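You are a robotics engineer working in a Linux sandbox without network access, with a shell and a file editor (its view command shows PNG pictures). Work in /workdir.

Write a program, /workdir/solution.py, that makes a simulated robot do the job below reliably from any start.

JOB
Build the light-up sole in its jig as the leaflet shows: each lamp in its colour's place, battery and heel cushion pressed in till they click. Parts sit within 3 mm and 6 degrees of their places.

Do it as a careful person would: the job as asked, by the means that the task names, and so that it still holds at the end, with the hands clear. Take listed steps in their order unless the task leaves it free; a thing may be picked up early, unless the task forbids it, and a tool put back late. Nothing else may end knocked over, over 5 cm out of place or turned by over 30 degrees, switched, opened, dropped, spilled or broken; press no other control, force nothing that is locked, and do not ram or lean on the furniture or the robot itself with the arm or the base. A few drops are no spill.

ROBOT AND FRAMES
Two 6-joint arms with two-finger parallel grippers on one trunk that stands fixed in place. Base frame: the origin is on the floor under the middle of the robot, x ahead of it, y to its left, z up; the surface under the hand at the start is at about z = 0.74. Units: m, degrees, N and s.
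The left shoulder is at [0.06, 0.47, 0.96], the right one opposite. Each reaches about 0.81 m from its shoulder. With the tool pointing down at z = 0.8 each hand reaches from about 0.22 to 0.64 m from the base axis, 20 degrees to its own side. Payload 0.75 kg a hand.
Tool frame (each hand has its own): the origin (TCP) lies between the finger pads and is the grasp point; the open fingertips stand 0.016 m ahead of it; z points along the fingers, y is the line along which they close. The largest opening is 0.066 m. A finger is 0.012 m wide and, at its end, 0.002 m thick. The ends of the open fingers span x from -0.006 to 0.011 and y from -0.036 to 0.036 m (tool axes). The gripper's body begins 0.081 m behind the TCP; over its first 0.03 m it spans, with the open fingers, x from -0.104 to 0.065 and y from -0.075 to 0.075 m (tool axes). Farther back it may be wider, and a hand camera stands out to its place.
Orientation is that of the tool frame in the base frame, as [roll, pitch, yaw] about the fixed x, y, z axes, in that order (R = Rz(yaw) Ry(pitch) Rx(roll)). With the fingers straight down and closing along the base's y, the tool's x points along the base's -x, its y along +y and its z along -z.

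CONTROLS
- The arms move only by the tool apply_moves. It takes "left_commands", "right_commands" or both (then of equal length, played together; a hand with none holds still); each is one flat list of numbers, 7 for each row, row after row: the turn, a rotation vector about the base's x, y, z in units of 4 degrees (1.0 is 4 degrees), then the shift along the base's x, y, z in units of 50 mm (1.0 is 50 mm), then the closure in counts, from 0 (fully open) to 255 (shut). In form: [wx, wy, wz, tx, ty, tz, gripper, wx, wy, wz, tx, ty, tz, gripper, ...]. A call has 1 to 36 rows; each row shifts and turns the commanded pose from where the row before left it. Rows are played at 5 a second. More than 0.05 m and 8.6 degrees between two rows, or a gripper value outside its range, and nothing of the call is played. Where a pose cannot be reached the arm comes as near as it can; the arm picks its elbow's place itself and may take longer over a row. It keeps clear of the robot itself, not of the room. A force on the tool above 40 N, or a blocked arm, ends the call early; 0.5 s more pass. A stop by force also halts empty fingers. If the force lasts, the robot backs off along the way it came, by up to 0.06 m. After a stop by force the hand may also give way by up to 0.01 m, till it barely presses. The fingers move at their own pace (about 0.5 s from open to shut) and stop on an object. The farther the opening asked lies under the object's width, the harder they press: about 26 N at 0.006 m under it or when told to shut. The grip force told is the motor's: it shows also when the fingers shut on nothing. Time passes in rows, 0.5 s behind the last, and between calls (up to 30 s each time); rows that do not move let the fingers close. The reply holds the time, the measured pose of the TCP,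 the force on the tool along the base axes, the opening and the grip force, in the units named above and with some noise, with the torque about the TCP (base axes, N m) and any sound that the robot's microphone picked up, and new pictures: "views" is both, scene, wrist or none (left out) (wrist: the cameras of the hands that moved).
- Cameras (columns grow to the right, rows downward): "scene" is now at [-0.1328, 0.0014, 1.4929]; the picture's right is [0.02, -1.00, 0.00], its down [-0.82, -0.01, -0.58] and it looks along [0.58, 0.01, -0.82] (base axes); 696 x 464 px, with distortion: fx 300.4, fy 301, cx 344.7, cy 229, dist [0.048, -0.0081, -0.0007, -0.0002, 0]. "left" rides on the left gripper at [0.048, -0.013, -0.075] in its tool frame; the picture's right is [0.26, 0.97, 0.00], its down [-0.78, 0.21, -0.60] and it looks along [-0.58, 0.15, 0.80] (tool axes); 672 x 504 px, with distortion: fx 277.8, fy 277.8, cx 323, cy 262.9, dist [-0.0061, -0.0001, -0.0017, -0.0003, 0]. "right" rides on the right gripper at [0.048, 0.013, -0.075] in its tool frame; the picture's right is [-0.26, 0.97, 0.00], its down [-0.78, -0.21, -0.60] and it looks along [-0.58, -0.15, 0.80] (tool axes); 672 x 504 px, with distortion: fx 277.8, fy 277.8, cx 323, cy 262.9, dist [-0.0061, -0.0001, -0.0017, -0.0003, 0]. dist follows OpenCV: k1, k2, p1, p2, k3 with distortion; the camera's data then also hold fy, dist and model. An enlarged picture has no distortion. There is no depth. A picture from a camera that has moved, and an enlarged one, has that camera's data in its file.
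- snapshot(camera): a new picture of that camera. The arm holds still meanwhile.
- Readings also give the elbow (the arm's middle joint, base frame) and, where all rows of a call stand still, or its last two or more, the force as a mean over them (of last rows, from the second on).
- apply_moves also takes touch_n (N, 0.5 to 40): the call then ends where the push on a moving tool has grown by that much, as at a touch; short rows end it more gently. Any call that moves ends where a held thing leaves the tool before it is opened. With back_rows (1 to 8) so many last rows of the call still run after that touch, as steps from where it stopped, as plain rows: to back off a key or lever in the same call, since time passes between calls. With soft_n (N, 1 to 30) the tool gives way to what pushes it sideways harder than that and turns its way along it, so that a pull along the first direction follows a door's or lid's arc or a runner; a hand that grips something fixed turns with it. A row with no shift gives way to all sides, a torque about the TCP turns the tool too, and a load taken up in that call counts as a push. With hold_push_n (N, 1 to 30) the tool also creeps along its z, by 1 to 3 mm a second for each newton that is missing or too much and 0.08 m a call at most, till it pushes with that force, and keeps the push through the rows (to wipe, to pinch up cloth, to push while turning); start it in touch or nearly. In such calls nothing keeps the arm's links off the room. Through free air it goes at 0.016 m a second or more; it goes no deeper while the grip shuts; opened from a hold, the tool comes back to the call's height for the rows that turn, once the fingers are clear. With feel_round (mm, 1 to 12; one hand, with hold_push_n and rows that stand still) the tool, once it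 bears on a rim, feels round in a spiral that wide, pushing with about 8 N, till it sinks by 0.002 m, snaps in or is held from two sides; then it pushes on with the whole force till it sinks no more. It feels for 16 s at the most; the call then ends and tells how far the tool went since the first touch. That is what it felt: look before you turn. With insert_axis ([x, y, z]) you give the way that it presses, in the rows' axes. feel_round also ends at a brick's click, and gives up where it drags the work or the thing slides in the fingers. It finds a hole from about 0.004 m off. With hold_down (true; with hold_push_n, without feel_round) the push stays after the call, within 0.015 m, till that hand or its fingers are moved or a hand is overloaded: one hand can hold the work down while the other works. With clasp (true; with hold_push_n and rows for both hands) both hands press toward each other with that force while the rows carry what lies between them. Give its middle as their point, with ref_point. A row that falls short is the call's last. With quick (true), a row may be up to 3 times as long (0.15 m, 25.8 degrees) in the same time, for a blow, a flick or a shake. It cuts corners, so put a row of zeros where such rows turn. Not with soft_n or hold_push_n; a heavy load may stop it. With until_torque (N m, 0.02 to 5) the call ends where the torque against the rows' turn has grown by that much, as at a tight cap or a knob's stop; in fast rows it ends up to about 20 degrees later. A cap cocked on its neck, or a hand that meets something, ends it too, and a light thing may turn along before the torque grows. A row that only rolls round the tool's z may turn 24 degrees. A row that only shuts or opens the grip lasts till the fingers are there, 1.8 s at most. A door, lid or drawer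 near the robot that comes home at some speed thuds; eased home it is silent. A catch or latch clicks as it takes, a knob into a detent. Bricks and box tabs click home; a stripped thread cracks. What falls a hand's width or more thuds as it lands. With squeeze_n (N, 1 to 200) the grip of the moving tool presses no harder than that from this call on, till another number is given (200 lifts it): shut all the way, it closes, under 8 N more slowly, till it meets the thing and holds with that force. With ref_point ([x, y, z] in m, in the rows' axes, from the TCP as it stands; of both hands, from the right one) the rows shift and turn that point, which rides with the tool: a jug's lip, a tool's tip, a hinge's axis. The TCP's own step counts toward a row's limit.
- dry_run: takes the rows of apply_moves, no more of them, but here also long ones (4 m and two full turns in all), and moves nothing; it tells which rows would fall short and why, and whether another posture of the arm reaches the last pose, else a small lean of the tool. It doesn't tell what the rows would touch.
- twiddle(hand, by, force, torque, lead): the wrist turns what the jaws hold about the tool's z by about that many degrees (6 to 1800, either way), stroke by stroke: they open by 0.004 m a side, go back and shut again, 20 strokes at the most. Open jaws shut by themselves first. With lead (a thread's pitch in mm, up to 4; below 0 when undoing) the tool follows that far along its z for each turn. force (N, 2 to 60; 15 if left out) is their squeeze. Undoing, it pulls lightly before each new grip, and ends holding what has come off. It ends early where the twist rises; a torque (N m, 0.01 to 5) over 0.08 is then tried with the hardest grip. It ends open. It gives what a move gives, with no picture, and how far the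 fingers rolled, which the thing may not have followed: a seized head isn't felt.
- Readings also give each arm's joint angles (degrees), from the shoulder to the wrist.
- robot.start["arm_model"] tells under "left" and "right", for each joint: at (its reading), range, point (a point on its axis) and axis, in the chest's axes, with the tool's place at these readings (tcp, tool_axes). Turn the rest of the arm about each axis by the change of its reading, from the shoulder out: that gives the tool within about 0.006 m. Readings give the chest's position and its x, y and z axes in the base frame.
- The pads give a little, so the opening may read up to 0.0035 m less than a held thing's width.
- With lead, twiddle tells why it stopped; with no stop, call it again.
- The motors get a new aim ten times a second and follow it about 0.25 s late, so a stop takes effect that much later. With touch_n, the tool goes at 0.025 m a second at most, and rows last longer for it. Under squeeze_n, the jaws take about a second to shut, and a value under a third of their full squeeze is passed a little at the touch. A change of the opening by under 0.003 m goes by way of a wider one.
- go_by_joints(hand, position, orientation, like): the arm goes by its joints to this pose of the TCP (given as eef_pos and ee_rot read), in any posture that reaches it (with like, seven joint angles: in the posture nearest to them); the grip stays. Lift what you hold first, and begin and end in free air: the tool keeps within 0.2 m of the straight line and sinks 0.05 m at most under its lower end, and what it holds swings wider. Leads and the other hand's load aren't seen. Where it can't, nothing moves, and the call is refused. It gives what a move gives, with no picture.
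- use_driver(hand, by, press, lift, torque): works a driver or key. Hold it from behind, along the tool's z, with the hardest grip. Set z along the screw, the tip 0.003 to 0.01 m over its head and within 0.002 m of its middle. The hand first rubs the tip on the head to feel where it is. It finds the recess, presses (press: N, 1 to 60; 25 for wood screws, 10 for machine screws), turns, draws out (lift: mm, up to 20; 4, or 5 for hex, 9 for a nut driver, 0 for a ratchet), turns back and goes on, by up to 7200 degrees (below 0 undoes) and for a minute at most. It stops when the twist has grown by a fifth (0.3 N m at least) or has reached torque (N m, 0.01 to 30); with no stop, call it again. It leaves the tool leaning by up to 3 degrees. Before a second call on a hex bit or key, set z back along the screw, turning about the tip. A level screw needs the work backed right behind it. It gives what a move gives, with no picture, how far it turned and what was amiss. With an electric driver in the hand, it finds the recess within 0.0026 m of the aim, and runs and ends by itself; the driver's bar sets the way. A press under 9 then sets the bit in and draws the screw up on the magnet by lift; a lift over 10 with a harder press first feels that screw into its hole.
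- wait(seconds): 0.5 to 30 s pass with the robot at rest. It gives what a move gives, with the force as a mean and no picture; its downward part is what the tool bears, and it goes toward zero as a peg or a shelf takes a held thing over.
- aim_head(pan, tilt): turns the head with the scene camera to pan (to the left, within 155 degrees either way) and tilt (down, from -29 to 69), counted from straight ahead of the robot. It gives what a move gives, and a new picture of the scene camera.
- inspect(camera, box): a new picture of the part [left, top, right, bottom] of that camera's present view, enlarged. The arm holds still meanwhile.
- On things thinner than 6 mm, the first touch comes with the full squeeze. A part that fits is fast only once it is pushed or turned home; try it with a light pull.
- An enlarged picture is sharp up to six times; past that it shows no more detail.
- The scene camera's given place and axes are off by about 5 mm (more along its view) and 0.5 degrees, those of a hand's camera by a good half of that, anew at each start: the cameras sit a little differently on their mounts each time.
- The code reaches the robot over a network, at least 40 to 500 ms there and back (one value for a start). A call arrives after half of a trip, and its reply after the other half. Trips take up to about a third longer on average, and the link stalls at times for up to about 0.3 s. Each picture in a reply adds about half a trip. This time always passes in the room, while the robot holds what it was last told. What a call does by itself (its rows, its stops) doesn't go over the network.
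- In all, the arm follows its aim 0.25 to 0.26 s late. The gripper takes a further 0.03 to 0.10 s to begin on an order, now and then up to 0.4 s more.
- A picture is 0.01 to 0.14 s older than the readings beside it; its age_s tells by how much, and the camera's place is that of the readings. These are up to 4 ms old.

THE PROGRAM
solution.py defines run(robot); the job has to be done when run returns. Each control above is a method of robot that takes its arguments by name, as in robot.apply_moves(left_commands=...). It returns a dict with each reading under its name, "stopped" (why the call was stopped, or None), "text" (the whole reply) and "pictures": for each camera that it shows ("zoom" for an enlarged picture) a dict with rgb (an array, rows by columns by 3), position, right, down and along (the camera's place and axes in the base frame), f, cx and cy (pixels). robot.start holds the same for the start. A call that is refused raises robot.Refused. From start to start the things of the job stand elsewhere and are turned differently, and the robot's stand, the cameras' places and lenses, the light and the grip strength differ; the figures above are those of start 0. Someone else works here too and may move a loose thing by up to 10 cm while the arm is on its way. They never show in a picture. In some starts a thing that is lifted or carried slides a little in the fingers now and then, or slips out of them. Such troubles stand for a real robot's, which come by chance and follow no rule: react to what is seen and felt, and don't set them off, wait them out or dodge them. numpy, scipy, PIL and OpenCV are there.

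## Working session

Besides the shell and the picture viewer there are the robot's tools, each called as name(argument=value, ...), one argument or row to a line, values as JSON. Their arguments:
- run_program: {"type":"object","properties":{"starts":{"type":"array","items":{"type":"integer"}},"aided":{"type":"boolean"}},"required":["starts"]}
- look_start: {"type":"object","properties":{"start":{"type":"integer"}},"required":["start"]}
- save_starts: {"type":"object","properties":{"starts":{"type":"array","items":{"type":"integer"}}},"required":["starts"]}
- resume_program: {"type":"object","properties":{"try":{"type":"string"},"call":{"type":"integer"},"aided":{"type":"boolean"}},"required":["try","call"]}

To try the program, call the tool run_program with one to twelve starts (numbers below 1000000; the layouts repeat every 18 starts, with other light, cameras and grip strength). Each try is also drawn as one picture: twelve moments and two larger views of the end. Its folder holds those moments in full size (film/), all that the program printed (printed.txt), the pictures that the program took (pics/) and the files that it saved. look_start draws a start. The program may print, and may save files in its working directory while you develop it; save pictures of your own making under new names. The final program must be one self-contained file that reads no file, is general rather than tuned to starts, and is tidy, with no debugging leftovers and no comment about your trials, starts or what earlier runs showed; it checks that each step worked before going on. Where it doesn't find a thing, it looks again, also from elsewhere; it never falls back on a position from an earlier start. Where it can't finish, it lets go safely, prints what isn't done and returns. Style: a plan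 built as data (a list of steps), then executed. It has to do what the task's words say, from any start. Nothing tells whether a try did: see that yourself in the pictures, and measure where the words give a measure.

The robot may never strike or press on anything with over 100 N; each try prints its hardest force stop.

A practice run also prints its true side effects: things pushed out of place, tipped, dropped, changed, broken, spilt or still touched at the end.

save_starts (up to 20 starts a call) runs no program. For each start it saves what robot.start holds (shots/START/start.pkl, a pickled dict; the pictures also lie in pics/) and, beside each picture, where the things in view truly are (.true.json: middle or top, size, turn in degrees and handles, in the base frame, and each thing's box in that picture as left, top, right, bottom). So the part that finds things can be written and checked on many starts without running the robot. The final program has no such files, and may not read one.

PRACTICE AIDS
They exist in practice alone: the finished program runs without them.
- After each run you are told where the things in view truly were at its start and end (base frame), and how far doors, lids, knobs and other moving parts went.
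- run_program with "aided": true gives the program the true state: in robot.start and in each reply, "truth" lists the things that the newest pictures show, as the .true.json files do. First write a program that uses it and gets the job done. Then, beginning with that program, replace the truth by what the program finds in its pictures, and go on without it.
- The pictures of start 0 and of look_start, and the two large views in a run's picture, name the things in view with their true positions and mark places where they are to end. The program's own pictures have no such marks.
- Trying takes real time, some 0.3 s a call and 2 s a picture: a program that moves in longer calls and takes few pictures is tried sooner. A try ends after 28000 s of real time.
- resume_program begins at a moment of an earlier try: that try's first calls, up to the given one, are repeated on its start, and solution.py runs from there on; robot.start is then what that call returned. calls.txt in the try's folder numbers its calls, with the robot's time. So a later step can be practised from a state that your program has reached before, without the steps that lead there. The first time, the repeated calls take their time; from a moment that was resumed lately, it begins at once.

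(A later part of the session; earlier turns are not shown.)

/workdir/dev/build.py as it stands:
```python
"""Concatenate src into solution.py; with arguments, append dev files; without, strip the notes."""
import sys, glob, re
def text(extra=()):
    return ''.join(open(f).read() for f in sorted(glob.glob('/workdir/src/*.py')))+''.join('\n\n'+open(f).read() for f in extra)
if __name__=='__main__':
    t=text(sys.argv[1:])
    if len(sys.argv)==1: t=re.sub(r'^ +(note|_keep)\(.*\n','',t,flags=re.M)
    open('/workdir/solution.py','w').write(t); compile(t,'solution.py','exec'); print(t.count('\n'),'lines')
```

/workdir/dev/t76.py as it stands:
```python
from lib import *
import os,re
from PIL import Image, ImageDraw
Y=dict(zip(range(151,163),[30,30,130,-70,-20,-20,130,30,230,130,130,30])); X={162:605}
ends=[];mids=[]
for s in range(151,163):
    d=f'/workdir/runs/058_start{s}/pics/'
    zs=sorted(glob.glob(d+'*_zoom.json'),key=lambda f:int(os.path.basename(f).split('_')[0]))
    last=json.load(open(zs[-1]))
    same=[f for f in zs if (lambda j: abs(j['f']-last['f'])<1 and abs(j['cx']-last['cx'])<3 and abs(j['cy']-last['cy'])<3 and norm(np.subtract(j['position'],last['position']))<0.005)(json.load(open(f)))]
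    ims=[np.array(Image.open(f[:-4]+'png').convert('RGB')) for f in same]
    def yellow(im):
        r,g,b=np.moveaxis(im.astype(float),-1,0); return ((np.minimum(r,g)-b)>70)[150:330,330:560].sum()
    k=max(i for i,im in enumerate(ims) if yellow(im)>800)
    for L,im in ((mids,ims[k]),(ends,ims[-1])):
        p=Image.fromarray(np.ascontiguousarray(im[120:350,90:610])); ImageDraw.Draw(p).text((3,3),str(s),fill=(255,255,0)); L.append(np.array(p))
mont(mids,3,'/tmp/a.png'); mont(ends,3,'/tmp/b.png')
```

```bash
cd /workdir; cp -r src /tmp/src_v12; python3 dev/build.py; awk 'length>120{print FILENAME": "FNR": "length}' solution.py; diff /tmp/final_v2.py solution.py; cp solution.py /tmp/final_v3.py
```

```text
1763 lines
156c156
<     repeat is a turn after which it looks the same.
---
>     repeat is a turn after which its shape is the same. A labelled part is never turned end for end.
159c159
<     def __init__(self, name, tint, outline, height, bevel, repeat, grips):
---
>     def __init__(self, name, tint, outline, height, bevel, repeat, grips, labelled=False):
161c161,162
<         self.repeat, self.grips = repeat, grips
---
>         self.repeat, self.labelled = repeat, labelled
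>         self.grips = grips + [Grip(-x, -y, heading + 180, *rest) for x, y, heading, *rest in grips if labelled]
167c168,169
<         return [pose @ turn('z', yaw) for yaw in range(0, 360, self.repeat)]
---
>         poses = (pose @ turn('z', yaw) for yaw in range(0, 360, self.repeat))
>         return [other for other in poses if not self.labelled or other[1, 0] < 0]
174c176
< def box_kind(name, tint, length, width, height, radius, bevel, depth, more_grips=()):
---
> def box_kind(name, tint, length, width, height, radius, bevel, depth, more_grips=(), labelled=False):
180c182
<     return Kind(name, tint, oblong(length, width, radius), height, bevel, 180, [*grips, *more_grips])
---
>     return Kind(name, tint, oblong(length, width, radius), height, bevel, 180, [*grips, *more_grips], labelled)
193c195
< BATTERY = box_kind('battery', 'grey', 24, 16, 11, radius=2, bevel=0.6, depth=6)
---
> BATTERY = box_kind('battery', 'grey', 24, 16, 11, radius=2, bevel=0.6, depth=6, labelled=True)
1207c1209
<         seats = kind.alike(bench.seat(step) @ shift(z=step.depth - depth))[:1 if kind is BATTERY else None]
---
>         seats = kind.alike(bench.seat(step) @ shift(z=step.depth - depth))
```

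run_program(
  starts=[163,164,165,166,167,168,169,170,171],
)

```text
start 163: the program ran to its end; ended at 972 s after 555 calls; force stops 0; side effects: none; picture: runs/059_start163/film.png
truly, at the start (base frame, m): flasher module middle [0.522, 0.222, 0.745], turned 109.0 degrees; sole stiffener middle [0.641, 0.236, 0.747], turned 179.0 degrees; forefoot pad middle [0.492, 0.312, 0.747], turned -132.0 degrees; lamp capsule middle [0.619, -0.251, 0.747], turned -71.0 degrees; lamp capsule middle [0.395, 0.023, 0.747], turned 58.0 degrees; lamp capsule middle [0.647, -0.204, 0.747], turned 80.0 degrees; lamp capsule middle [0.535, -0.27, 0.747], turned 128.0 degrees; lamp capsule middle [0.576, -0.165, 0.747], turned 132.0 degrees; lamp capsule middle [0.475, -0.055, 0.747], turned 158.0 degrees; midsole middle [0.371, -0.213, 0.748], turned 112.0 degrees; flasher battery middle [0.563, 0.382, 0.745], turned -112.0 degrees; heel cushion middle [0.762, 0.32, 0.745], turned 173.0 degrees; outsole middle [0.555, 0.03, 0.755], turned -90.0 degrees
truly, at the end (base frame, m): flasher module middle [0.555, 0.102, 0.761], turned 90.0 degrees; sole stiffener middle [0.554, 0.042, 0.763], turned 90.0 degrees; lamp capsule middle [0.53, 0.064, 0.763], turned -12.0 degrees; lamp capsule middle [0.586, -0.025, 0.763], turned 51.0 degrees; lamp capsule middle [0.525, -0.025, 0.763], turned 88.0 degrees; lamp capsule middle [0.577, 0.063, 0.763], turned -171.0 degrees; lamp capsule middle [0.523, 0.019, 0.763], turned 166.0 degrees; midsole middle [0.555, 0.031, 0.77], turned -90.0 degrees; heel cushion middle [0.555, 0.102, 0.78], turned 123.0 degrees
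Looking again: the blue lamp is no longer where it was.
The sole is built.

start 164: the program ran to its end; ended at 760 s after 494 calls; force stops 0; side effects: none; picture: runs/059_start164/film.png
truly, at the start (base frame, m): flasher module middle [0.442, 0.056, 0.745], turned 88.0 degrees; sole stiffener middle [0.405, 0.419, 0.747], turned -103.0 degrees; forefoot pad middle [0.576, 0.441, 0.747], turned -160.0 degrees; lamp capsule middle [0.383, -0.094, 0.747], turned 99.0 degrees; lamp capsule middle [0.458, 0.218, 0.747], turned -168.0 degrees; lamp capsule middle [0.325, -0.077, 0.747], turned 91.0 degrees; lamp capsule middle [0.459, -0.05, 0.747], turned -6.0 degrees; lamp capsule middle [0.424, 0.169, 0.747], turned 26.0 degrees; lamp capsule middle [0.307, 0.126, 0.747], turned -107.0 degrees; midsole middle [0.571, -0.237, 0.748], turned 46.0 degrees; flasher battery middle [0.578, 0.31, 0.745], turned -65.0 degrees; heel cushion middle [0.438, 0.295, 0.745], turned 112.0 degrees; outsole middle [0.555, 0.13, 0.755], turned -90.0 degrees
truly, at the end (base frame, m): flasher module middle [0.555, 0.202, 0.761], turned 90.0 degrees; sole stiffener middle [0.554, 0.142, 0.763], turned -90.0 degrees; forefoot pad middle [0.556, 0.073, 0.763], turned 91.0 degrees; lamp capsule middle [0.582, 0.119, 0.763], turned 128.0 degrees; lamp capsule middle [0.587, 0.075, 0.763], turned -173.0 degrees; lamp capsule middle [0.577, 0.163, 0.763], turned 131.0 degrees; lamp capsule middle [0.525, 0.074, 0.763], turned 26.0 degrees; lamp capsule middle [0.53, 0.163, 0.763], turned 25.0 degrees; lamp capsule middle [0.524, 0.119, 0.763], turned -116.0 degrees; midsole middle [0.555, 0.13, 0.77], turned -89.0 degrees; flasher battery middle [0.555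, 0.202, 0.766], turned -89.0 degrees; heel cushion middle [0.555, 0.201, 0.78], turned 146.0 degrees
Looking again: the red lamp is no longer where it was.
The sole is built.

start 165: the program ran to its end; ended at 919 s after 512 calls; force stops 0; side effects: none; picture: runs/059_start165/film.png
truly, at the start (base frame, m): flasher module middle [0.421, 0.102, 0.745], turned 93.0 degrees; sole stiffener middle [0.321, 0.323, 0.747], turned 24.0 degrees; forefoot pad middle [0.474, 0.218, 0.747], turned -115.0 degrees; lamp capsule middle [0.356, -0.269, 0.747], turned -108.0 degrees; lamp capsule middle [0.645, -0.124, 0.747], turned 17.0 degrees; lamp capsule middle [0.447, -0.206, 0.747], turned -166.0 degrees; lamp capsule middle [0.337, -0.081, 0.747], turned -168.0 degrees; lamp capsule middle [0.478, -0.171, 0.747], turned -153.0 degrees; lamp capsule middle [0.366, -0.232, 0.747], turned -45.0 degrees; midsole middle [0.582, -0.268, 0.748], turned -107.0 degrees; flasher battery middle [0.388, 0.339, 0.745], turned -71.0 degrees; heel cushion middle [0.636, 0.217, 0.745], turned -136.0 degrees; outsole middle [0.555, 0.03, 0.755], turned -90.0 degrees
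truly, at the end (base frame, m): flasher module middle [0.555, 0.101, 0.761], turned 90.0 degrees; sole stiffener middle [0.554, 0.041, 0.763], turned 90.0 degrees; forefoot pad middle [0.556, -0.028, 0.763], turned -89.0 degrees; lamp capsule middle [0.53, 0.062, 0.763], turned 24.0 degrees; lamp capsule middle [0.525, -0.026, 0.763], turned -153.0 degrees; lamp capsule middle [0.577, 0.062, 0.763], turned -131.0 degrees; lamp capsule middle [0.523, 0.018, 0.763], turned 5.0 degrees; midsole middle [0.555, 0.03, 0.77], turned -90.0 degrees; flasher battery middle [0.555, 0.101, 0.766], turned -89.0 degrees; heel cushion middle [0.555, 0.101, 0.78], turned -145.0 degrees
Looking again: the red lamp is no longer where it was.
The sole is built.

start 166: the program ran to its end; ended at 896 s after 520 calls; force stops 0; side effects: none; picture: runs/059_start166/film.png
truly, at the start (base frame, m): flasher module middle [0.599, 0.237, 0.745], turned 151.0 degrees; sole stiffener middle [0.362, 0.019, 0.747], turned -1.0 degrees; forefoot pad middle [0.707, 0.287, 0.747], turned 167.0 degrees; lamp capsule middle [0.448, -0.037, 0.747], turned 180.0 degrees; lamp capsule middle [0.39, -0.361, 0.747], turned -168.0 degrees; lamp capsule middle [0.33, -0.024, 0.747], turned 52.0 degrees; lamp capsule middle [0.433, -0.002, 0.747], turned 65.0 degrees; lamp capsule middle [0.454, -0.19, 0.747], turned 142.0 degrees; lamp capsule middle [0.379, -0.214, 0.747], turned -40.0 degrees; midsole middle [0.532, -0.341, 0.748], turned -84.0 degrees; flasher battery middle [0.398, 0.262, 0.745], turned -99.0 degrees; heel cushion middle [0.473, 0.243, 0.745], turned -49.0 degrees; outsole middle [0.555, -0.02, 0.755], turned -90.0 degrees
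truly, at the end (base frame, m): flasher module middle [0.555, 0.051, 0.761], turned 90.0 degrees; sole stiffener middle [0.554, -0.009, 0.763], turned -90.0 degrees; forefoot pad middle [0.556, -0.078, 0.763], turned 90.0 degrees; lamp capsule middle [0.524, -0.032, 0.763], turned -169.0 degrees; lamp capsule middle [0.525, -0.076, 0.763], turned 23.0 degrees; lamp capsule middle [0.577, 0.012, 0.763], turned 74.0 degrees; lamp capsule middle [0.53, 0.012, 0.763], turned 176.0 degrees; lamp capsule middle [0.586, -0.076, 0.763], turned -14.0 degrees; midsole middle [0.555, -0.02, 0.77], turned -90.0 degrees; flasher battery middle [0.555, 0.051, 0.766], turned -90.0 degrees; heel cushion middle [0.555, 0.051, 0.78], turned -69.0 degrees
Looking again: the left arm was stopped in row 6 (left hand): the held thing left the tool; the commanded pose is now the measured one.
The sole is built.

start 167: the program ran to its end; ended at 933 s after 562 calls; force stops 0; side effects: none; picture: runs/059_start167/film.png
truly, at the start (base frame, m): flasher module middle [0.276, 0.178, 0.745], turned 35.0 degrees; sole stiffener middle [0.522, 0.111, 0.747], turned -163.0 degrees; forefoot pad middle [0.714, 0.31, 0.747], turned -133.0 degrees; lamp capsule middle [0.459, 0.02, 0.747], turned 109.0 degrees; lamp capsule middle [0.444, -0.459, 0.747], turned -169.0 degrees; lamp capsule middle [0.431, -0.214, 0.747], turned 15.0 degrees; lamp capsule middle [0.548, -0.257, 0.747], turned 15.0 degrees; lamp capsule middle [0.446, -0.259, 0.747], turned -118.0 degrees; lamp capsule middle [0.435, -0.106, 0.747], turned 20.0 degrees; midsole middle [0.719, -0.402, 0.748], turned 175.0 degrees; flasher battery middle [0.411, 0.247, 0.745], turned -122.0 degrees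; heel cushion middle [0.418, 0.083, 0.745], turned -23.0 degrees; outsole middle [0.555, -0.07, 0.755], turned -90.0 degrees
truly, at the end (base frame, m): flasher module middle [0.554, 0.0, 0.761], turned -90.0 degrees; sole stiffener middle [0.553, -0.06, 0.763], turned -90.0 degrees; forefoot pad middle [0.555, -0.128, 0.763], turned 90.0 degrees; lamp capsule middle [0.582, -0.082, 0.763], turned 85.0 degrees; lamp capsule middle [0.523, -0.082, 0.763], turned -153.0 degrees; lamp capsule middle [0.525, -0.126, 0.763], turned 26.0 degrees; lamp capsule middle [0.529, -0.038, 0.763], turned -100.0 degrees; midsole middle [0.554, -0.07, 0.77], turned -90.0 degrees; flasher battery middle [0.554, 0.0, 0.766], turned -88.0 degrees; heel cushion middle [0.555, 0.001, 0.78], turned -32.0 degrees
The sole is built.

start 168: the program ran to its end; ended at 1120 s after 587 calls; force stops 0; side effects: none; picture: runs/059_start168/film.png
truly, at the start (base frame, m): flasher module middle [0.682, 0.234, 0.745], turned 149.0 degrees; sole stiffener middle [0.397, 0.274, 0.747], turned 3.0 degrees; forefoot pad middle [0.361, 0.366, 0.747], turned -91.0 degrees; lamp capsule middle [0.433, -0.078, 0.747], turned 142.0 degrees; lamp capsule middle [0.58, -0.227, 0.747], turned -180.0 degrees; lamp capsule middle [0.447, 0.055, 0.747], turned -84.0 degrees; lamp capsule middle [0.529, 0.307, 0.747], turned 174.0 degrees; lamp capsule middle [0.396, 0.085, 0.747], turned 106.0 degrees; lamp capsule middle [0.666, 0.073, 0.747], turned -49.0 degrees; midsole middle [0.709, -0.225, 0.748], turned 54.0 degrees; flasher battery middle [0.404, 0.342, 0.745], turned -97.0 degrees; heel cushion middle [0.421, 0.515, 0.745], turned 17.0 degrees; outsole middle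 [0.555, 0.13, 0.755], turned -90.0 degrees
truly, at the end (base frame, m): flasher module middle [0.554, 0.202, 0.761], turned 90.0 degrees; sole stiffener middle [0.553, 0.142, 0.763], turned 90.0 degrees; forefoot pad middle [0.555, 0.073, 0.763], turned -90.0 degrees; lamp capsule middle [0.581, 0.119, 0.763], turned 156.0 degrees; lamp capsule middle [0.523, 0.119, 0.763], turned -149.0 degrees; lamp capsule middle [0.577, 0.163, 0.763], turned -68.0 degrees; lamp capsule middle [0.525, 0.075, 0.763], turned 164.0 degrees; lamp capsule middle [0.529, 0.163, 0.763], turned 118.0 degrees; lamp capsule middle [0.586, 0.075, 0.763], turned 2.0 degrees; midsole middle [0.554, 0.131, 0.77], turned -90.0 degrees; flasher battery middle [0.554, 0.202, 0.766], turned -89.0 degrees; heel cushion middle [0.554, 0.202, 0.78], turned -54.0 degrees
Looking again: the jaws missed the red lamp.
Putting the midsole back: the midsole has slid in the fingers.
The sole is built.

start 169: the program ran to its end; ended at 812 s after 483 calls; force stops 0; side effects: none; picture: runs/059_start169/film.png
truly, at the start (base frame, m): flasher module middle [0.355, 0.316, 0.745], turned -156.0 degrees; sole stiffener middle [0.654, 0.147, 0.747], turned 160.0 degrees; forefoot pad middle [0.53, 0.414, 0.747], turned 82.0 degrees; lamp capsule middle [0.453, -0.041, 0.747], turned 99.0 degrees; lamp capsule middle [0.357, -0.245, 0.747], turned -130.0 degrees; lamp capsule middle [0.403, 0.056, 0.747], turned -10.0 degrees; lamp capsule middle [0.458, 0.083, 0.747], turned -89.0 degrees; lamp capsule middle [0.401, 0.017, 0.747], turned 105.0 degrees; lamp capsule middle [0.699, -0.207, 0.747], turned -99.0 degrees; midsole middle [0.543, -0.382, 0.748], turned -179.0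 degrees; flasher battery middle [0.396, 0.253, 0.745], turned -109.0 degrees; heel cushion middle [0.526, 0.209, 0.745], turned -50.0 degrees; outsole middle [0.555, 0.03, 0.755], turned -90.0 degrees
truly, at the end (base frame, m): flasher module middle [0.555, 0.101, 0.761], turned -90.0 degrees; sole stiffener middle [0.553, 0.041, 0.763], turned 89.0 degrees; lamp capsule middle [0.585, -0.026, 0.763], turned -90.0 degrees; lamp capsule middle [0.524, -0.026, 0.763], turned -31.0 degrees; lamp capsule middle [0.577, 0.062, 0.763], turned -80.0 degrees; lamp capsule middle [0.529, 0.062, 0.763], turned 116.0 degrees; lamp capsule middle [0.523, 0.018, 0.763], turned -70.0 degrees; midsole middle [0.554, 0.03, 0.77], turned -90.0 degrees; flasher battery middle [0.555, 0.101, 0.766], turned -91.0 degrees; heel cushion middle [0.555, 0.101, 0.78], turned -69.0 degrees
The sole is built.

start 170: the program ran to its end; ended at 1289 s after 619 calls; force stops 0; side effects: none; picture: runs/059_start170/film.png
truly, at the start (base frame, m): flasher module middle [0.584, 0.233, 0.745], turned -11.0 degrees; sole stiffener middle [0.638, 0.247, 0.747], turned 89.0 degrees; forefoot pad middle [0.439, 0.154, 0.747], turned 161.0 degrees; lamp capsule middle [0.635, 0.071, 0.747], turned -128.0 degrees; lamp capsule middle [0.329, 0.043, 0.747], turned 136.0 degrees; lamp capsule middle [0.522, -0.187, 0.747], turned 94.0 degrees; lamp capsule middle [0.445, 0.045, 0.747], turned 30.0 degrees; lamp capsule middle [0.553, -0.221, 0.747], turned 139.0 degrees; lamp capsule middle [0.401, -0.044, 0.747], turned 23.0 degrees; midsole middle [0.702, -0.304, 0.748], turned 97.0 degrees; flasher battery middle [0.582, 0.391, 0.745], turned -85.0 degrees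; heel cushion middle [0.42, 0.331, 0.745], turned -172.0 degrees; outsole middle [0.555, 0.03, 0.755], turned -90.0 degrees
truly, at the end (base frame, m): flasher module middle [0.554, 0.101, 0.761], turned -89.0 degrees; sole stiffener middle [0.554, 0.041, 0.763], turned 90.0 degrees; forefoot pad middle [0.557, -0.027, 0.763], turned 91.0 degrees; lamp capsule middle [0.582, 0.019, 0.763], turned -125.0 degrees; lamp capsule middle [0.524, 0.018, 0.763], turned 125.0 degrees; lamp capsule middle [0.526, -0.026, 0.763], turned 99.0 degrees; lamp capsule middle [0.577, 0.063, 0.763], turned 50.0 degrees; lamp capsule middle [0.529, 0.062, 0.763], turned -165.0 degrees; lamp capsule middle [0.587, -0.025, 0.763], turned 19.0 degrees; midsole middle [0.554, 0.031, 0.77], turned -89.0 degrees; heel cushion middle [0.553, 0.102, 0.78], turned 160.0 degrees
Looking again: the jaws missed the battery.
Putting the green lamp back: the green lamp does not go in.
The sole is built.

start 171: the program ran to its end; ended at 806 s after 510 calls; force stops 0; side effects: none; picture: runs/059_start171/film.png
truly, at the start (base frame, m): flasher module middle [0.517, 0.337, 0.745], turned -86.0 degrees; sole stiffener middle [0.386, 0.316, 0.747], turned -22.0 degrees; forefoot pad middle [0.623, 0.559, 0.747], turned 6.0 degrees; lamp capsule middle [0.485, -0.252, 0.747], turned 65.0 degrees; lamp capsule middle [0.456, 0.08, 0.747], turned 25.0 degrees; lamp capsule middle [0.585, -0.024, 0.747], turned -81.0 degrees; lamp capsule middle [0.635, 0.091, 0.747], turned -78.0 degrees; lamp capsule middle [0.428, 0.19, 0.747], turned -25.0 degrees; lamp capsule middle [0.402, -0.148, 0.747], turned 103.0 degrees; midsole middle [0.649, -0.262, 0.748], turned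 85.0 degrees; flasher battery middle [0.448, 0.377, 0.745], turned -133.0 degrees; heel cushion middle [0.395, 0.489, 0.745], turned 150.0 degrees; outsole middle [0.555, 0.13, 0.755], turned -90.0 degrees
truly, at the end (base frame, m): flasher module middle [0.555, 0.202, 0.761], turned -90.0 degrees; sole stiffener middle [0.554, 0.142, 0.763], turned 90.0 degrees; lamp capsule middle [0.53, 0.163, 0.763], turned 114.0 degrees; lamp capsule middle [0.586, 0.074, 0.763], turned 42.0 degrees; lamp capsule middle [0.525, 0.075, 0.763], turned -82.0 degrees; lamp capsule middle [0.577, 0.163, 0.763], turned -69.0 degrees; lamp capsule middle [0.581, 0.118, 0.763], turned -1.0 degrees; lamp capsule middle [0.523, 0.119, 0.763], turned 101.0 degrees; midsole middle [0.555, 0.13, 0.77], turned -90.0 degrees; heel cushion middle [0.555, 0.201, 0.78], turned 150.0 degrees
The sole is built.
```

run_program(
  starts=[172,173,174,175,176,177,178,179,180],
)

```text
start 172: the program ran to its end; ended at 886 s after 506 calls; force stops 0; side effects: none; picture: runs/060_start172/film.png
truly, at the start (base frame, m): flasher module middle [0.457, 0.099, 0.745], turned -142.0 degrees; sole stiffener middle [0.386, -0.013, 0.747], turned -112.0 degrees; forefoot pad middle [0.609, 0.157, 0.747], turned -41.0 degrees; lamp capsule middle [0.438, -0.157, 0.747], turned 65.0 degrees; lamp capsule middle [0.459, -0.003, 0.747], turned 104.0 degrees; lamp capsule middle [0.568, -0.415, 0.747], turned 150.0 degrees; lamp capsule middle [0.428, -0.093, 0.747], turned -51.0 degrees; lamp capsule middle [0.441, -0.302, 0.747], turned -1.0 degrees; lamp capsule middle [0.311, -0.335, 0.747], turned 97.0 degrees; midsole middle [0.607, -0.3, 0.748], turned -2.0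 degrees; flasher battery middle [0.543, 0.113, 0.745], turned -63.0 degrees; heel cushion middle [0.433, 0.193, 0.745], turned 91.0 degrees; outsole middle [0.555, -0.07, 0.755], turned -90.0 degrees
truly, at the end (base frame, m): flasher module middle [0.556, 0.0, 0.761], turned -90.0 degrees; sole stiffener middle [0.555, -0.06, 0.763], turned -90.0 degrees; forefoot pad middle [0.557, -0.129, 0.763], turned -89.0 degrees; lamp capsule middle [0.583, -0.083, 0.763], turned 62.0 degrees; lamp capsule middle [0.587, -0.127, 0.763], turned 83.0 degrees; lamp capsule middle [0.525, -0.127, 0.763], turned -179.0 degrees; lamp capsule middle [0.578, -0.039, 0.763], turned -42.0 degrees; lamp capsule middle [0.53, -0.039, 0.763], turned 30.0 degrees; lamp capsule middle [0.524, -0.083, 0.763], turned 116.0 degrees; midsole middle [0.555, -0.071, 0.77], turned -89.0 degrees; flasher battery middle [0.556, 0.0, 0.766], turned -90.0 degrees; heel cushion middle [0.555, 0.0, 0.78], turned 61.0 degrees
The sole is built.

start 173: the program ran to its end; ended at 1071 s after 528 calls; force stops 0; side effects: none; picture: runs/060_start173/film.png
truly, at the start (base frame, m): flasher module middle [0.547, 0.231, 0.745], turned 154.0 degrees; sole stiffener middle [0.371, -0.056, 0.747], turned -26.0 degrees; forefoot pad middle [0.657, 0.164, 0.747], turned -150.0 degrees; lamp capsule middle [0.376, -0.103, 0.747], turned -60.0 degrees; lamp capsule middle [0.486, -0.22, 0.747], turned 119.0 degrees; lamp capsule middle [0.664, -0.091, 0.747], turned 176.0 degrees; lamp capsule middle [0.514, -0.265, 0.747], turned -133.0 degrees; lamp capsule middle [0.455, -0.06, 0.747], turned -128.0 degrees; lamp capsule middle [0.536, -0.218, 0.747], turned 77.0 degrees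; midsole middle [0.671, -0.322, 0.748], turned 113.0 degrees; flasher battery middle [0.452, 0.183, 0.745], turned -64.0 degrees; heel cushion middle [0.304, 0.074, 0.745], turned 118.0 degrees; outsole middle [0.555, -0.02, 0.755], turned -90.0 degrees
truly, at the end (base frame, m): flasher module middle [0.554, 0.051, 0.761], turned 90.0 degrees; sole stiffener middle [0.553, -0.009, 0.763], turned 90.0 degrees; forefoot pad middle [0.555, -0.078, 0.763], turned 90.0 degrees; lamp capsule middle [0.529, 0.012, 0.763], turned -37.0 degrees; lamp capsule middle [0.523, -0.032, 0.763], turned 130.0 degrees; lamp capsule middle [0.524, -0.076, 0.763], turned 138.0 degrees; midsole middle [0.555, -0.02, 0.77], turned -90.0 degrees; flasher battery middle [0.554, 0.051, 0.766], turned -91.0 degrees; heel cushion middle [0.555, 0.051, 0.78], turned 138.0 degrees
Putting the midsole back: the midsole has slid in the fingers.
The sole is built.

start 174: the program ran to its end; ended at 923 s after 524 calls; force stops 0; side effects: none; picture: runs/060_start174/film.png
truly, at the start (base frame, m): flasher module middle [0.392, 0.011, 0.745], turned 134.0 degrees; sole stiffener middle [0.427, -0.104, 0.747], turned -134.0 degrees; forefoot pad middle [0.535, 0.2, 0.747], turned 70.0 degrees; lamp capsule middle [0.307, -0.188, 0.747], turned -176.0 degrees; lamp capsule middle [0.291, -0.14, 0.747], turned 30.0 degrees; lamp capsule middle [0.354, -0.179, 0.747], turned 66.0 degrees; lamp capsule middle [0.406, -0.175, 0.747], turned 77.0 degrees; lamp capsule middle [0.646, -0.165, 0.747], turned 62.0 degrees; lamp capsule middle [0.626, -0.263, 0.747], turned 27.0 degrees; midsole middle [0.516, -0.308, 0.748], turned 119.0 degrees; flasher battery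 middle [0.612, 0.275, 0.745], turned -65.0 degrees; heel cushion middle [0.375, 0.195, 0.745], turned -99.0 degrees; outsole middle [0.555, -0.02, 0.755], turned -90.0 degrees
truly, at the end (base frame, m): flasher module middle [0.555, 0.051, 0.761], turned 90.0 degrees; sole stiffener middle [0.554, -0.009, 0.763], turned -90.0 degrees; forefoot pad middle [0.555, -0.078, 0.763], turned 90.0 degrees; lamp capsule middle [0.53, 0.012, 0.763], turned -127.0 degrees; lamp capsule middle [0.523, -0.032, 0.763], turned 46.0 degrees; lamp capsule middle [0.524, -0.076, 0.763], turned 78.0 degrees; lamp capsule middle [0.577, 0.012, 0.763], turned 120.0 degrees; midsole middle [0.555, -0.02, 0.77], turned -90.0 degrees; heel cushion middle [0.556, 0.051, 0.78], turned -90.0 degrees
Looking again: the jaws missed the battery.
The sole is built.

start 175: the program ran to its end; ended at 880 s after 543 calls; force stops 0; side effects: none; picture: runs/060_start175/film.png
truly, at the start (base frame, m): flasher module middle [0.341, 0.285, 0.745], turned -97.0 degrees; sole stiffener middle [0.49, 0.31, 0.747], turned 67.0 degrees; forefoot pad middle [0.657, 0.348, 0.747], turned 22.0 degrees; lamp capsule middle [0.434, 0.047, 0.747], turned -154.0 degrees; lamp capsule middle [0.615, -0.063, 0.747], turned 17.0 degrees; lamp capsule middle [0.41, 0.002, 0.747], turned -44.0 degrees; lamp capsule middle [0.7, 0.195, 0.747], turned 140.0 degrees; lamp capsule middle [0.386, 0.055, 0.747], turned -180.0 degrees; lamp capsule middle [0.536, -0.081, 0.747], turned -172.0 degrees; midsole middle [0.574, -0.269, 0.748], turned -143.0 degrees; flasher battery middle [0.53, 0.492, 0.745], turned -104.0 degrees; heel cushion middle [0.461, 0.163, 0.745], turned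 -55.0 degrees; outsole middle [0.555, 0.13, 0.755], turned -90.0 degrees
truly, at the end (base frame, m): flasher module middle [0.555, 0.202, 0.761], turned -90.0 degrees; sole stiffener middle [0.554, 0.142, 0.763], turned 90.0 degrees; forefoot pad middle [0.556, 0.073, 0.763], turned -90.0 degrees; lamp capsule middle [0.582, 0.119, 0.763], turned -110.0 degrees; lamp capsule middle [0.524, 0.119, 0.763], turned 68.0 degrees; lamp capsule middle [0.577, 0.163, 0.763], turned -22.0 degrees; lamp capsule middle [0.525, 0.075, 0.763], turned 150.0 degrees; lamp capsule middle [0.53, 0.163, 0.763], turned -165.0 degrees; lamp capsule middle [0.586, 0.075, 0.763], turned -146.0 degrees; midsole middle [0.555, 0.131, 0.77], turned -89.0 degrees; flasher battery middle [0.555, 0.202, 0.766], turned -90.0 degrees; heel cushion middle [0.555, 0.202, 0.78], turned -34.0 degrees
The sole is built.

start 176: the program ran to its end; ended at 956 s after 532 calls; force stops 0; side effects: none; picture: runs/060_start176/film.png
truly, at the start (base frame, m): flasher module middle [0.559, 0.358, 0.745], turned -104.0 degrees; sole stiffener middle [0.391, 0.033, 0.747], turned 162.0 degrees; forefoot pad middle [0.672, 0.13, 0.747], turned 123.0 degrees; lamp capsule middle [0.399, -0.206, 0.747], turned -115.0 degrees; lamp capsule middle [0.457, -0.257, 0.747], turned 175.0 degrees; lamp capsule middle [0.648, -0.072, 0.747], turned 148.0 degrees; lamp capsule middle [0.503, -0.229, 0.747], turned 89.0 degrees; lamp capsule middle [0.426, -0.037, 0.747], turned 168.0 degrees; lamp capsule middle [0.574, -0.319, 0.747], turned -17.0 degrees; midsole middle [0.747, -0.295, 0.748], turned -11.0 degrees; flasher battery middle [0.489, 0.32, 0.745], turned -57.0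 degrees; heel cushion middle [0.659, 0.212, 0.745], turned 172.0 degrees; outsole middle [0.555, 0.03, 0.755], turned -90.0 degrees
truly, at the end (base frame, m): sole stiffener middle [0.554, 0.04, 0.763], turned 90.0 degrees; forefoot pad middle [0.556, -0.029, 0.763], turned 90.0 degrees; lamp capsule middle [0.53, 0.061, 0.763], turned -43.0 degrees; lamp capsule middle [0.524, 0.017, 0.763], turned 175.0 degrees; lamp capsule middle [0.525, -0.027, 0.763], turned 139.0 degrees; lamp capsule middle [0.577, 0.061, 0.763], turned 139.0 degrees; lamp capsule middle [0.582, 0.017, 0.763], turned 179.0 degrees; midsole middle [0.554, 0.03, 0.77], turned -90.0 degrees; heel cushion middle [0.555, 0.101, 0.78], turned 162.0 degrees
Looking again: the forefoot pad is no longer where it was.
The sole is built.

start 177: the program ran to its end; ended at 864 s after 535 calls; force stops 0; side effects: none; picture: runs/060_start177/film.png
truly, at the start (base frame, m): flasher module middle [0.439, 0.112, 0.745], turned -7.0 degrees; sole stiffener middle [0.474, 0.4, 0.747], turned -40.0 degrees; forefoot pad middle [0.426, 0.249, 0.747], turned -153.0 degrees; lamp capsule middle [0.348, -0.005, 0.747], turned 160.0 degrees; lamp capsule middle [0.671, 0.199, 0.747], turned 24.0 degrees; lamp capsule middle [0.329, 0.175, 0.747], turned -7.0 degrees; lamp capsule middle [0.383, 0.11, 0.747], turned -174.0 degrees; lamp capsule middle [0.401, -0.032, 0.747], turned 20.0 degrees; lamp capsule middle [0.647, 0.101, 0.747], turned -53.0 degrees; midsole middle [0.674, -0.166, 0.748], turned 28.0 degrees; flasher battery middle [0.558, 0.529, 0.745], turned -86.0 degrees; heel cushion middle [0.332, 0.411, 0.745], turned 39.0 degrees; outsole middle [0.555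, 0.23, 0.755], turned -90.0 degrees
truly, at the end (base frame, m): flasher module middle [0.554, 0.301, 0.761], turned 90.0 degrees; sole stiffener middle [0.553, 0.241, 0.763], turned -90.0 degrees; forefoot pad middle [0.555, 0.172, 0.763], turned -90.0 degrees; lamp capsule middle [0.529, 0.262, 0.763], turned -168.0 degrees; lamp capsule middle [0.586, 0.174, 0.763], turned 37.0 degrees; lamp capsule middle [0.524, 0.174, 0.763], turned -46.0 degrees; lamp capsule middle [0.577, 0.262, 0.763], turned -144.0 degrees; lamp capsule middle [0.582, 0.218, 0.763], turned 56.0 degrees; lamp capsule middle [0.523, 0.218, 0.763], turned -11.0 degrees; midsole middle [0.554, 0.231, 0.77], turned -90.0 degrees; heel cushion middle [0.555, 0.302, 0.78], turned -17.0 degrees
Looking again: the left arm was stopped in row 7 (left hand): the held thing left the tool; the commanded pose is now the measured one.
The sole is built.

start 178: the program ran to its end; ended at 807 s after 496 calls; force stops 0; side effects: none; picture: runs/060_start178/film.png
truly, at the start (base frame, m): flasher module middle [0.456, 0.129, 0.745], turned -72.0 degrees; sole stiffener middle [0.377, 0.099, 0.747], turned 145.0 degrees; forefoot pad middle [0.678, 0.231, 0.747], turned -64.0 degrees; lamp capsule middle [0.459, 0.077, 0.747], turned -88.0 degrees; lamp capsule middle [0.427, 0.205, 0.747], turned 109.0 degrees; lamp capsule middle [0.434, -0.083, 0.747], turned -156.0 degrees; lamp capsule middle [0.349, 0.17, 0.747], turned 38.0 degrees; lamp capsule middle [0.616, -0.052, 0.747], turned -148.0 degrees; lamp capsule middle [0.601, -0.156, 0.747], turned 14.0 degrees; midsole middle [0.499, -0.29, 0.748], turned -124.0 degrees; flasher battery middle [0.422, 0.407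, 0.745], turned -97.0 degrees; heel cushion middle [0.488, 0.443, 0.745], turned -92.0 degrees; outsole middle [0.555, 0.13, 0.755], turned -90.0 degrees
truly, at the end (base frame, m): flasher module middle [0.554, 0.201, 0.761], turned -90.0 degrees; sole stiffener middle [0.553, 0.14, 0.763], turned -90.0 degrees; forefoot pad middle [0.556, 0.072, 0.763], turned -90.0 degrees; lamp capsule middle [0.582, 0.118, 0.763], turned -66.0 degrees; lamp capsule middle [0.586, 0.074, 0.763], turned 94.0 degrees; lamp capsule middle [0.525, 0.074, 0.763], turned -123.0 degrees; lamp capsule middle [0.577, 0.162, 0.763], turned 50.0 degrees; lamp capsule middle [0.529, 0.162, 0.763], turned -82.0 degrees; lamp capsule middle [0.524, 0.118, 0.763], turned 54.0 degrees; midsole middle [0.554, 0.13, 0.77], turned -90.0 degrees; flasher battery middle [0.554, 0.201, 0.766], turned -90.0 degrees; heel cushion middle [0.555, 0.201, 0.78], turned -142.0 degrees
The sole is built.

start 179: the program ran to its end; ended at 873 s after 520 calls; force stops 0; side effects: none; picture: runs/060_start179/film.png
truly, at the start (base frame, m): flasher module middle [0.651, 0.117, 0.745], turned 161.0 degrees; sole stiffener middle [0.333, 0.322, 0.747], turned -59.0 degrees; forefoot pad middle [0.631, 0.549, 0.747], turned 36.0 degrees; lamp capsule middle [0.618, -0.054, 0.747], turned 126.0 degrees; lamp capsule middle [0.442, -0.004, 0.747], turned -82.0 degrees; lamp capsule middle [0.583, -0.08, 0.747], turned -75.0 degrees; lamp capsule middle [0.397, 0.19, 0.747], turned 63.0 degrees; lamp capsule middle [0.435, 0.05, 0.747], turned 124.0 degrees; lamp capsule middle [0.285, -0.041, 0.747], turned -160.0 degrees; midsole middle [0.573, -0.224, 0.748], turned -164.0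 degrees; flasher battery middle [0.466, 0.38, 0.745], turned -65.0 degrees; heel cushion middle [0.525, 0.372, 0.745], turned 23.0 degrees; outsole middle [0.555, 0.13, 0.755], turned -90.0 degrees
truly, at the end (base frame, m): flasher module middle [0.555, 0.201, 0.761], turned 89.0 degrees; sole stiffener middle [0.554, 0.141, 0.763], turned 89.0 degrees; lamp capsule middle [0.53, 0.162, 0.763], turned 176.0 degrees; lamp capsule middle [0.586, 0.074, 0.763], turned -58.0 degrees; lamp capsule middle [0.524, 0.074, 0.763], turned -43.0 degrees; lamp capsule middle [0.577, 0.162, 0.764], turned 64.0 degrees; lamp capsule middle [0.523, 0.118, 0.763], turned -131.0 degrees; midsole middle [0.555, 0.129, 0.77], turned -90.0 degrees; heel cushion middle [0.556, 0.2, 0.78], turned 39.0 degrees
Looking again: the forefoot pad is no longer where it was.
The sole is built.

start 180: the program ran to its end; ended at 817 s after 486 calls; force stops 0; side effects: none; picture: runs/060_start180/film.png
truly, at the start (base frame, m): flasher module middle [0.403, 0.099, 0.745], turned 72.0 degrees; sole stiffener middle [0.588, 0.345, 0.747], turned 167.0 degrees; forefoot pad middle [0.655, 0.228, 0.747], turned -148.0 degrees; lamp capsule middle [0.352, -0.193, 0.747], turned 78.0 degrees; lamp capsule middle [0.499, 0.051, 0.747], turned 55.0 degrees; lamp capsule middle [0.535, -0.239, 0.747], turned 109.0 degrees; lamp capsule middle [0.408, -0.029, 0.747], turned 159.0 degrees; lamp capsule middle [0.459, -0.009, 0.747], turned -132.0 degrees; lamp capsule middle [0.444, -0.084, 0.747], turned -163.0 degrees; midsole middle [0.61, -0.269, 0.748], turned -93.0 degrees; flasher battery middle [0.526, 0.207, 0.745], turned -64.0 degrees; heel cushion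 middle [0.482, 0.104, 0.745], turned -2.0 degrees; outsole middle [0.605, 0.03, 0.755], turned -90.0 degrees
truly, at the end (base frame, m): flasher module middle [0.605, 0.1, 0.761], turned 90.0 degrees; sole stiffener middle [0.604, 0.04, 0.763], turned 90.0 degrees; forefoot pad middle [0.606, -0.029, 0.763], turned -89.0 degrees; lamp capsule middle [0.58, 0.061, 0.763], turned 129.0 degrees; lamp capsule middle [0.637, -0.027, 0.764], turned 57.0 degrees; lamp capsule middle [0.575, -0.027, 0.763], turned 138.0 degrees; lamp capsule middle [0.628, 0.061, 0.763], turned 177.0 degrees; lamp capsule middle [0.632, 0.017, 0.763], turned -146.0 degrees; lamp capsule middle [0.574, 0.017, 0.763], turned -153.0 degrees; midsole middle [0.605, 0.03, 0.77], turned -89.0 degrees; flasher battery middle [0.605, 0.1, 0.766], turned -90.0 degrees; heel cushion middle [0.605, 0.101, 0.78], turned -3.0 degrees
Looking again: the blue lamp is no longer where it was.
The sole is built.
```

```bash
cd /workdir/dev; export OMP_NUM_THREADS=1; python3 - <<'E'
s=open('t76.py').read()
s=s.replace("for s in range(151,163):\n    d=f'/workdir/runs/058_start{s}/pics/'","for s in range(163,181):\n    d=glob.glob(f'/workdir/runs/0[56]*_start{s}/pics/')[0]")
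s=s.replace("im[120:350,90:610]","im[130:320,110:600]")
open('t82.py','w').write(s)
E
python3 t82.py; cd ..; cmp solution.py /tmp/final_v3.py && cmp solution.py runs/060_start180/solution.py && echo 'solution.py is the tested file'; cat runs/059_start1*/printed.txt runs/060_start1*/printed.txt | cut -c1-60 | sort | uniq -c
```

```text
solution.py is the tested file
      2 Looking again: the blue lamp is no longer where it was.
      2 Looking again: the forefoot pad is no longer where it was.
      2 Looking again: the jaws missed the battery.
      1 Looking again: the jaws missed the red lamp.
      1 Looking again: the left arm was stopped in row 6 (left hand)
      1 Looking again: the left arm was stopped in row 7 (left hand)
      2 Looking again: the red lamp is no longer where it was.
      1 Putting the green lamp back: the green lamp does not go in.
      2 Putting the midsole back: the midsole has slid in the finger
     18 The sole is built.
```

View /tmp/a.png

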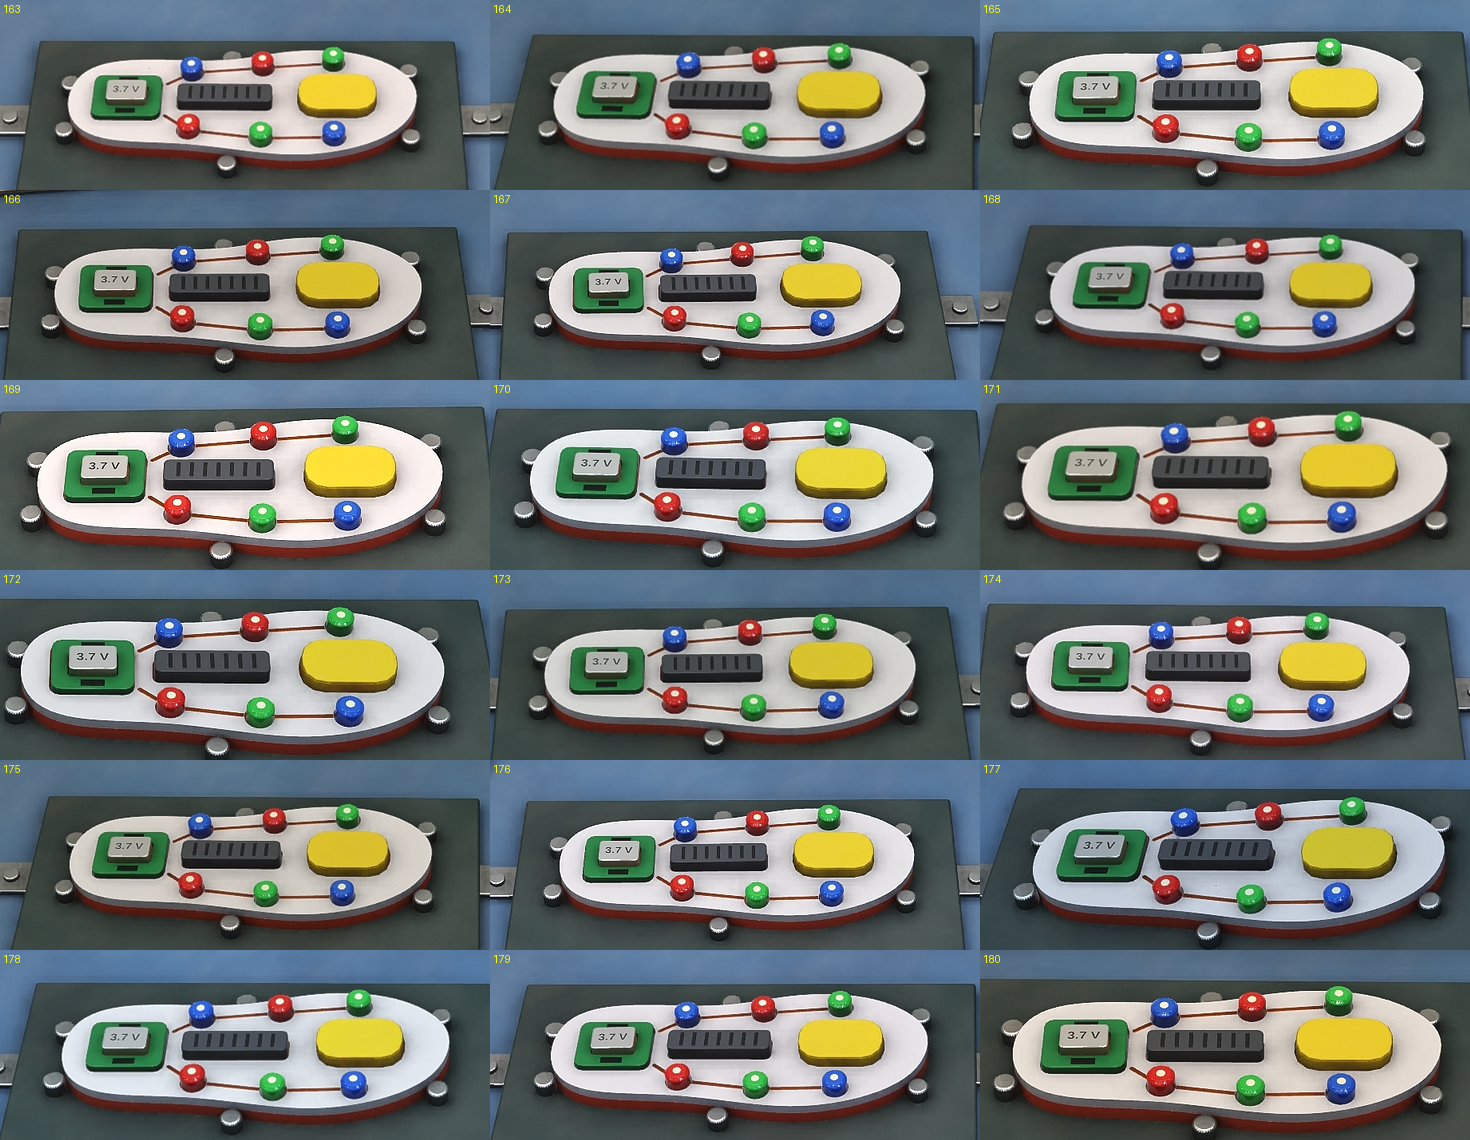

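View /tmp/b.png

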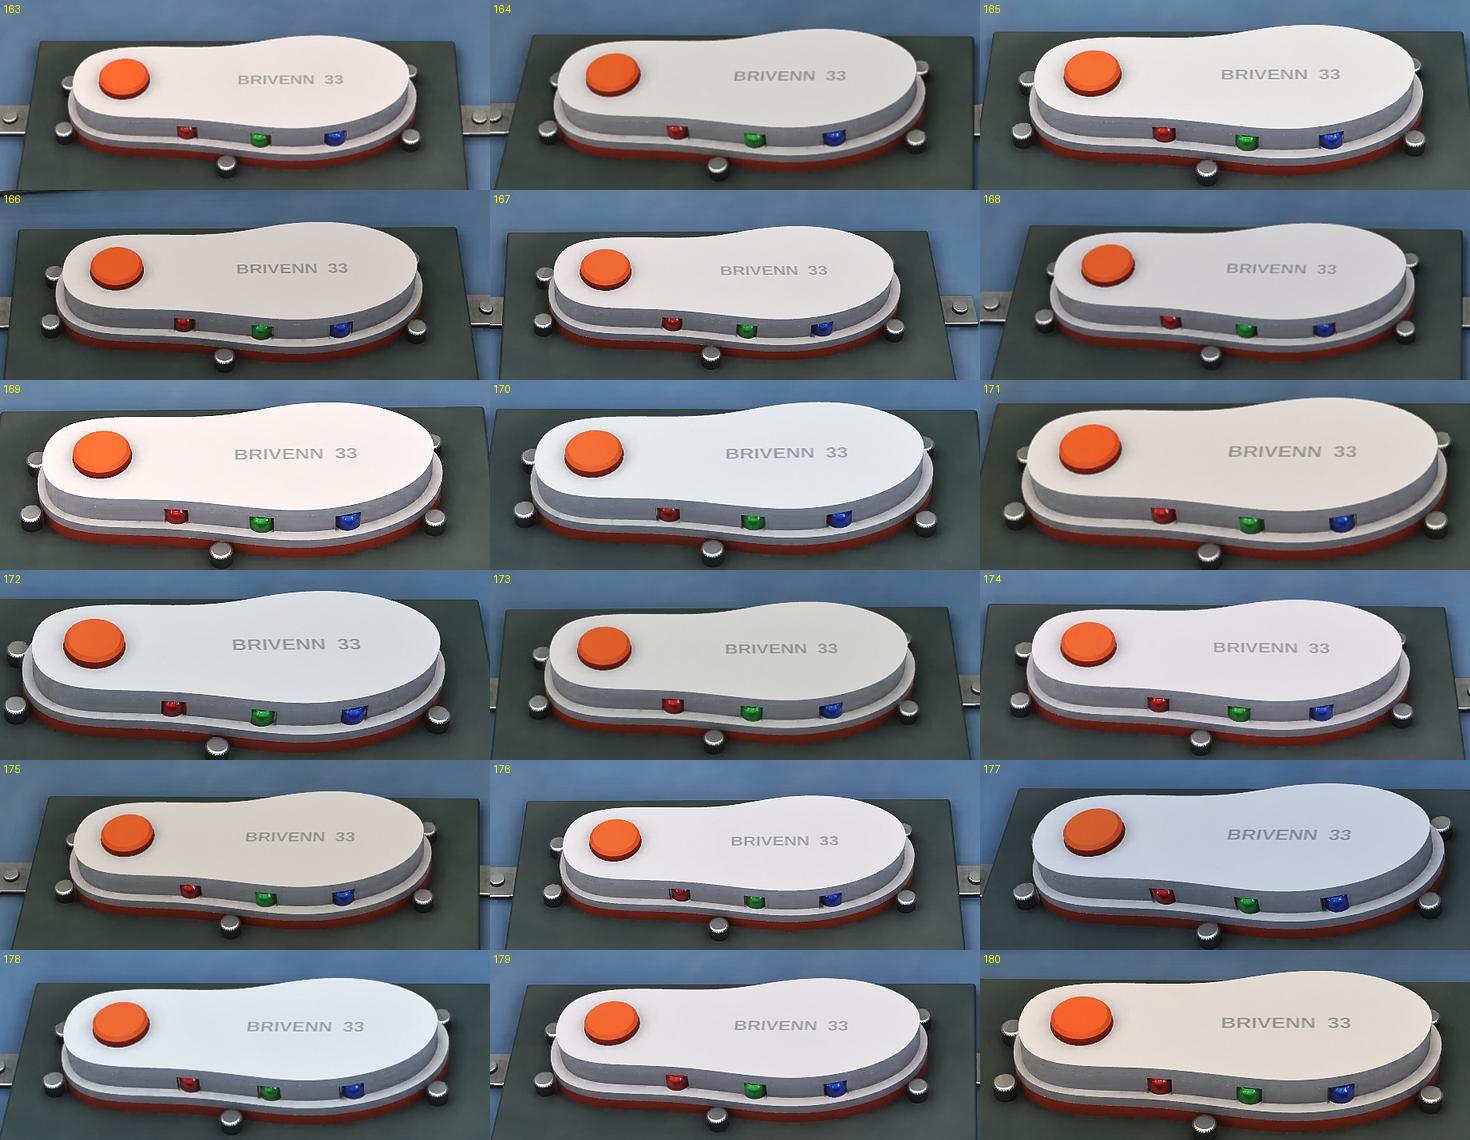

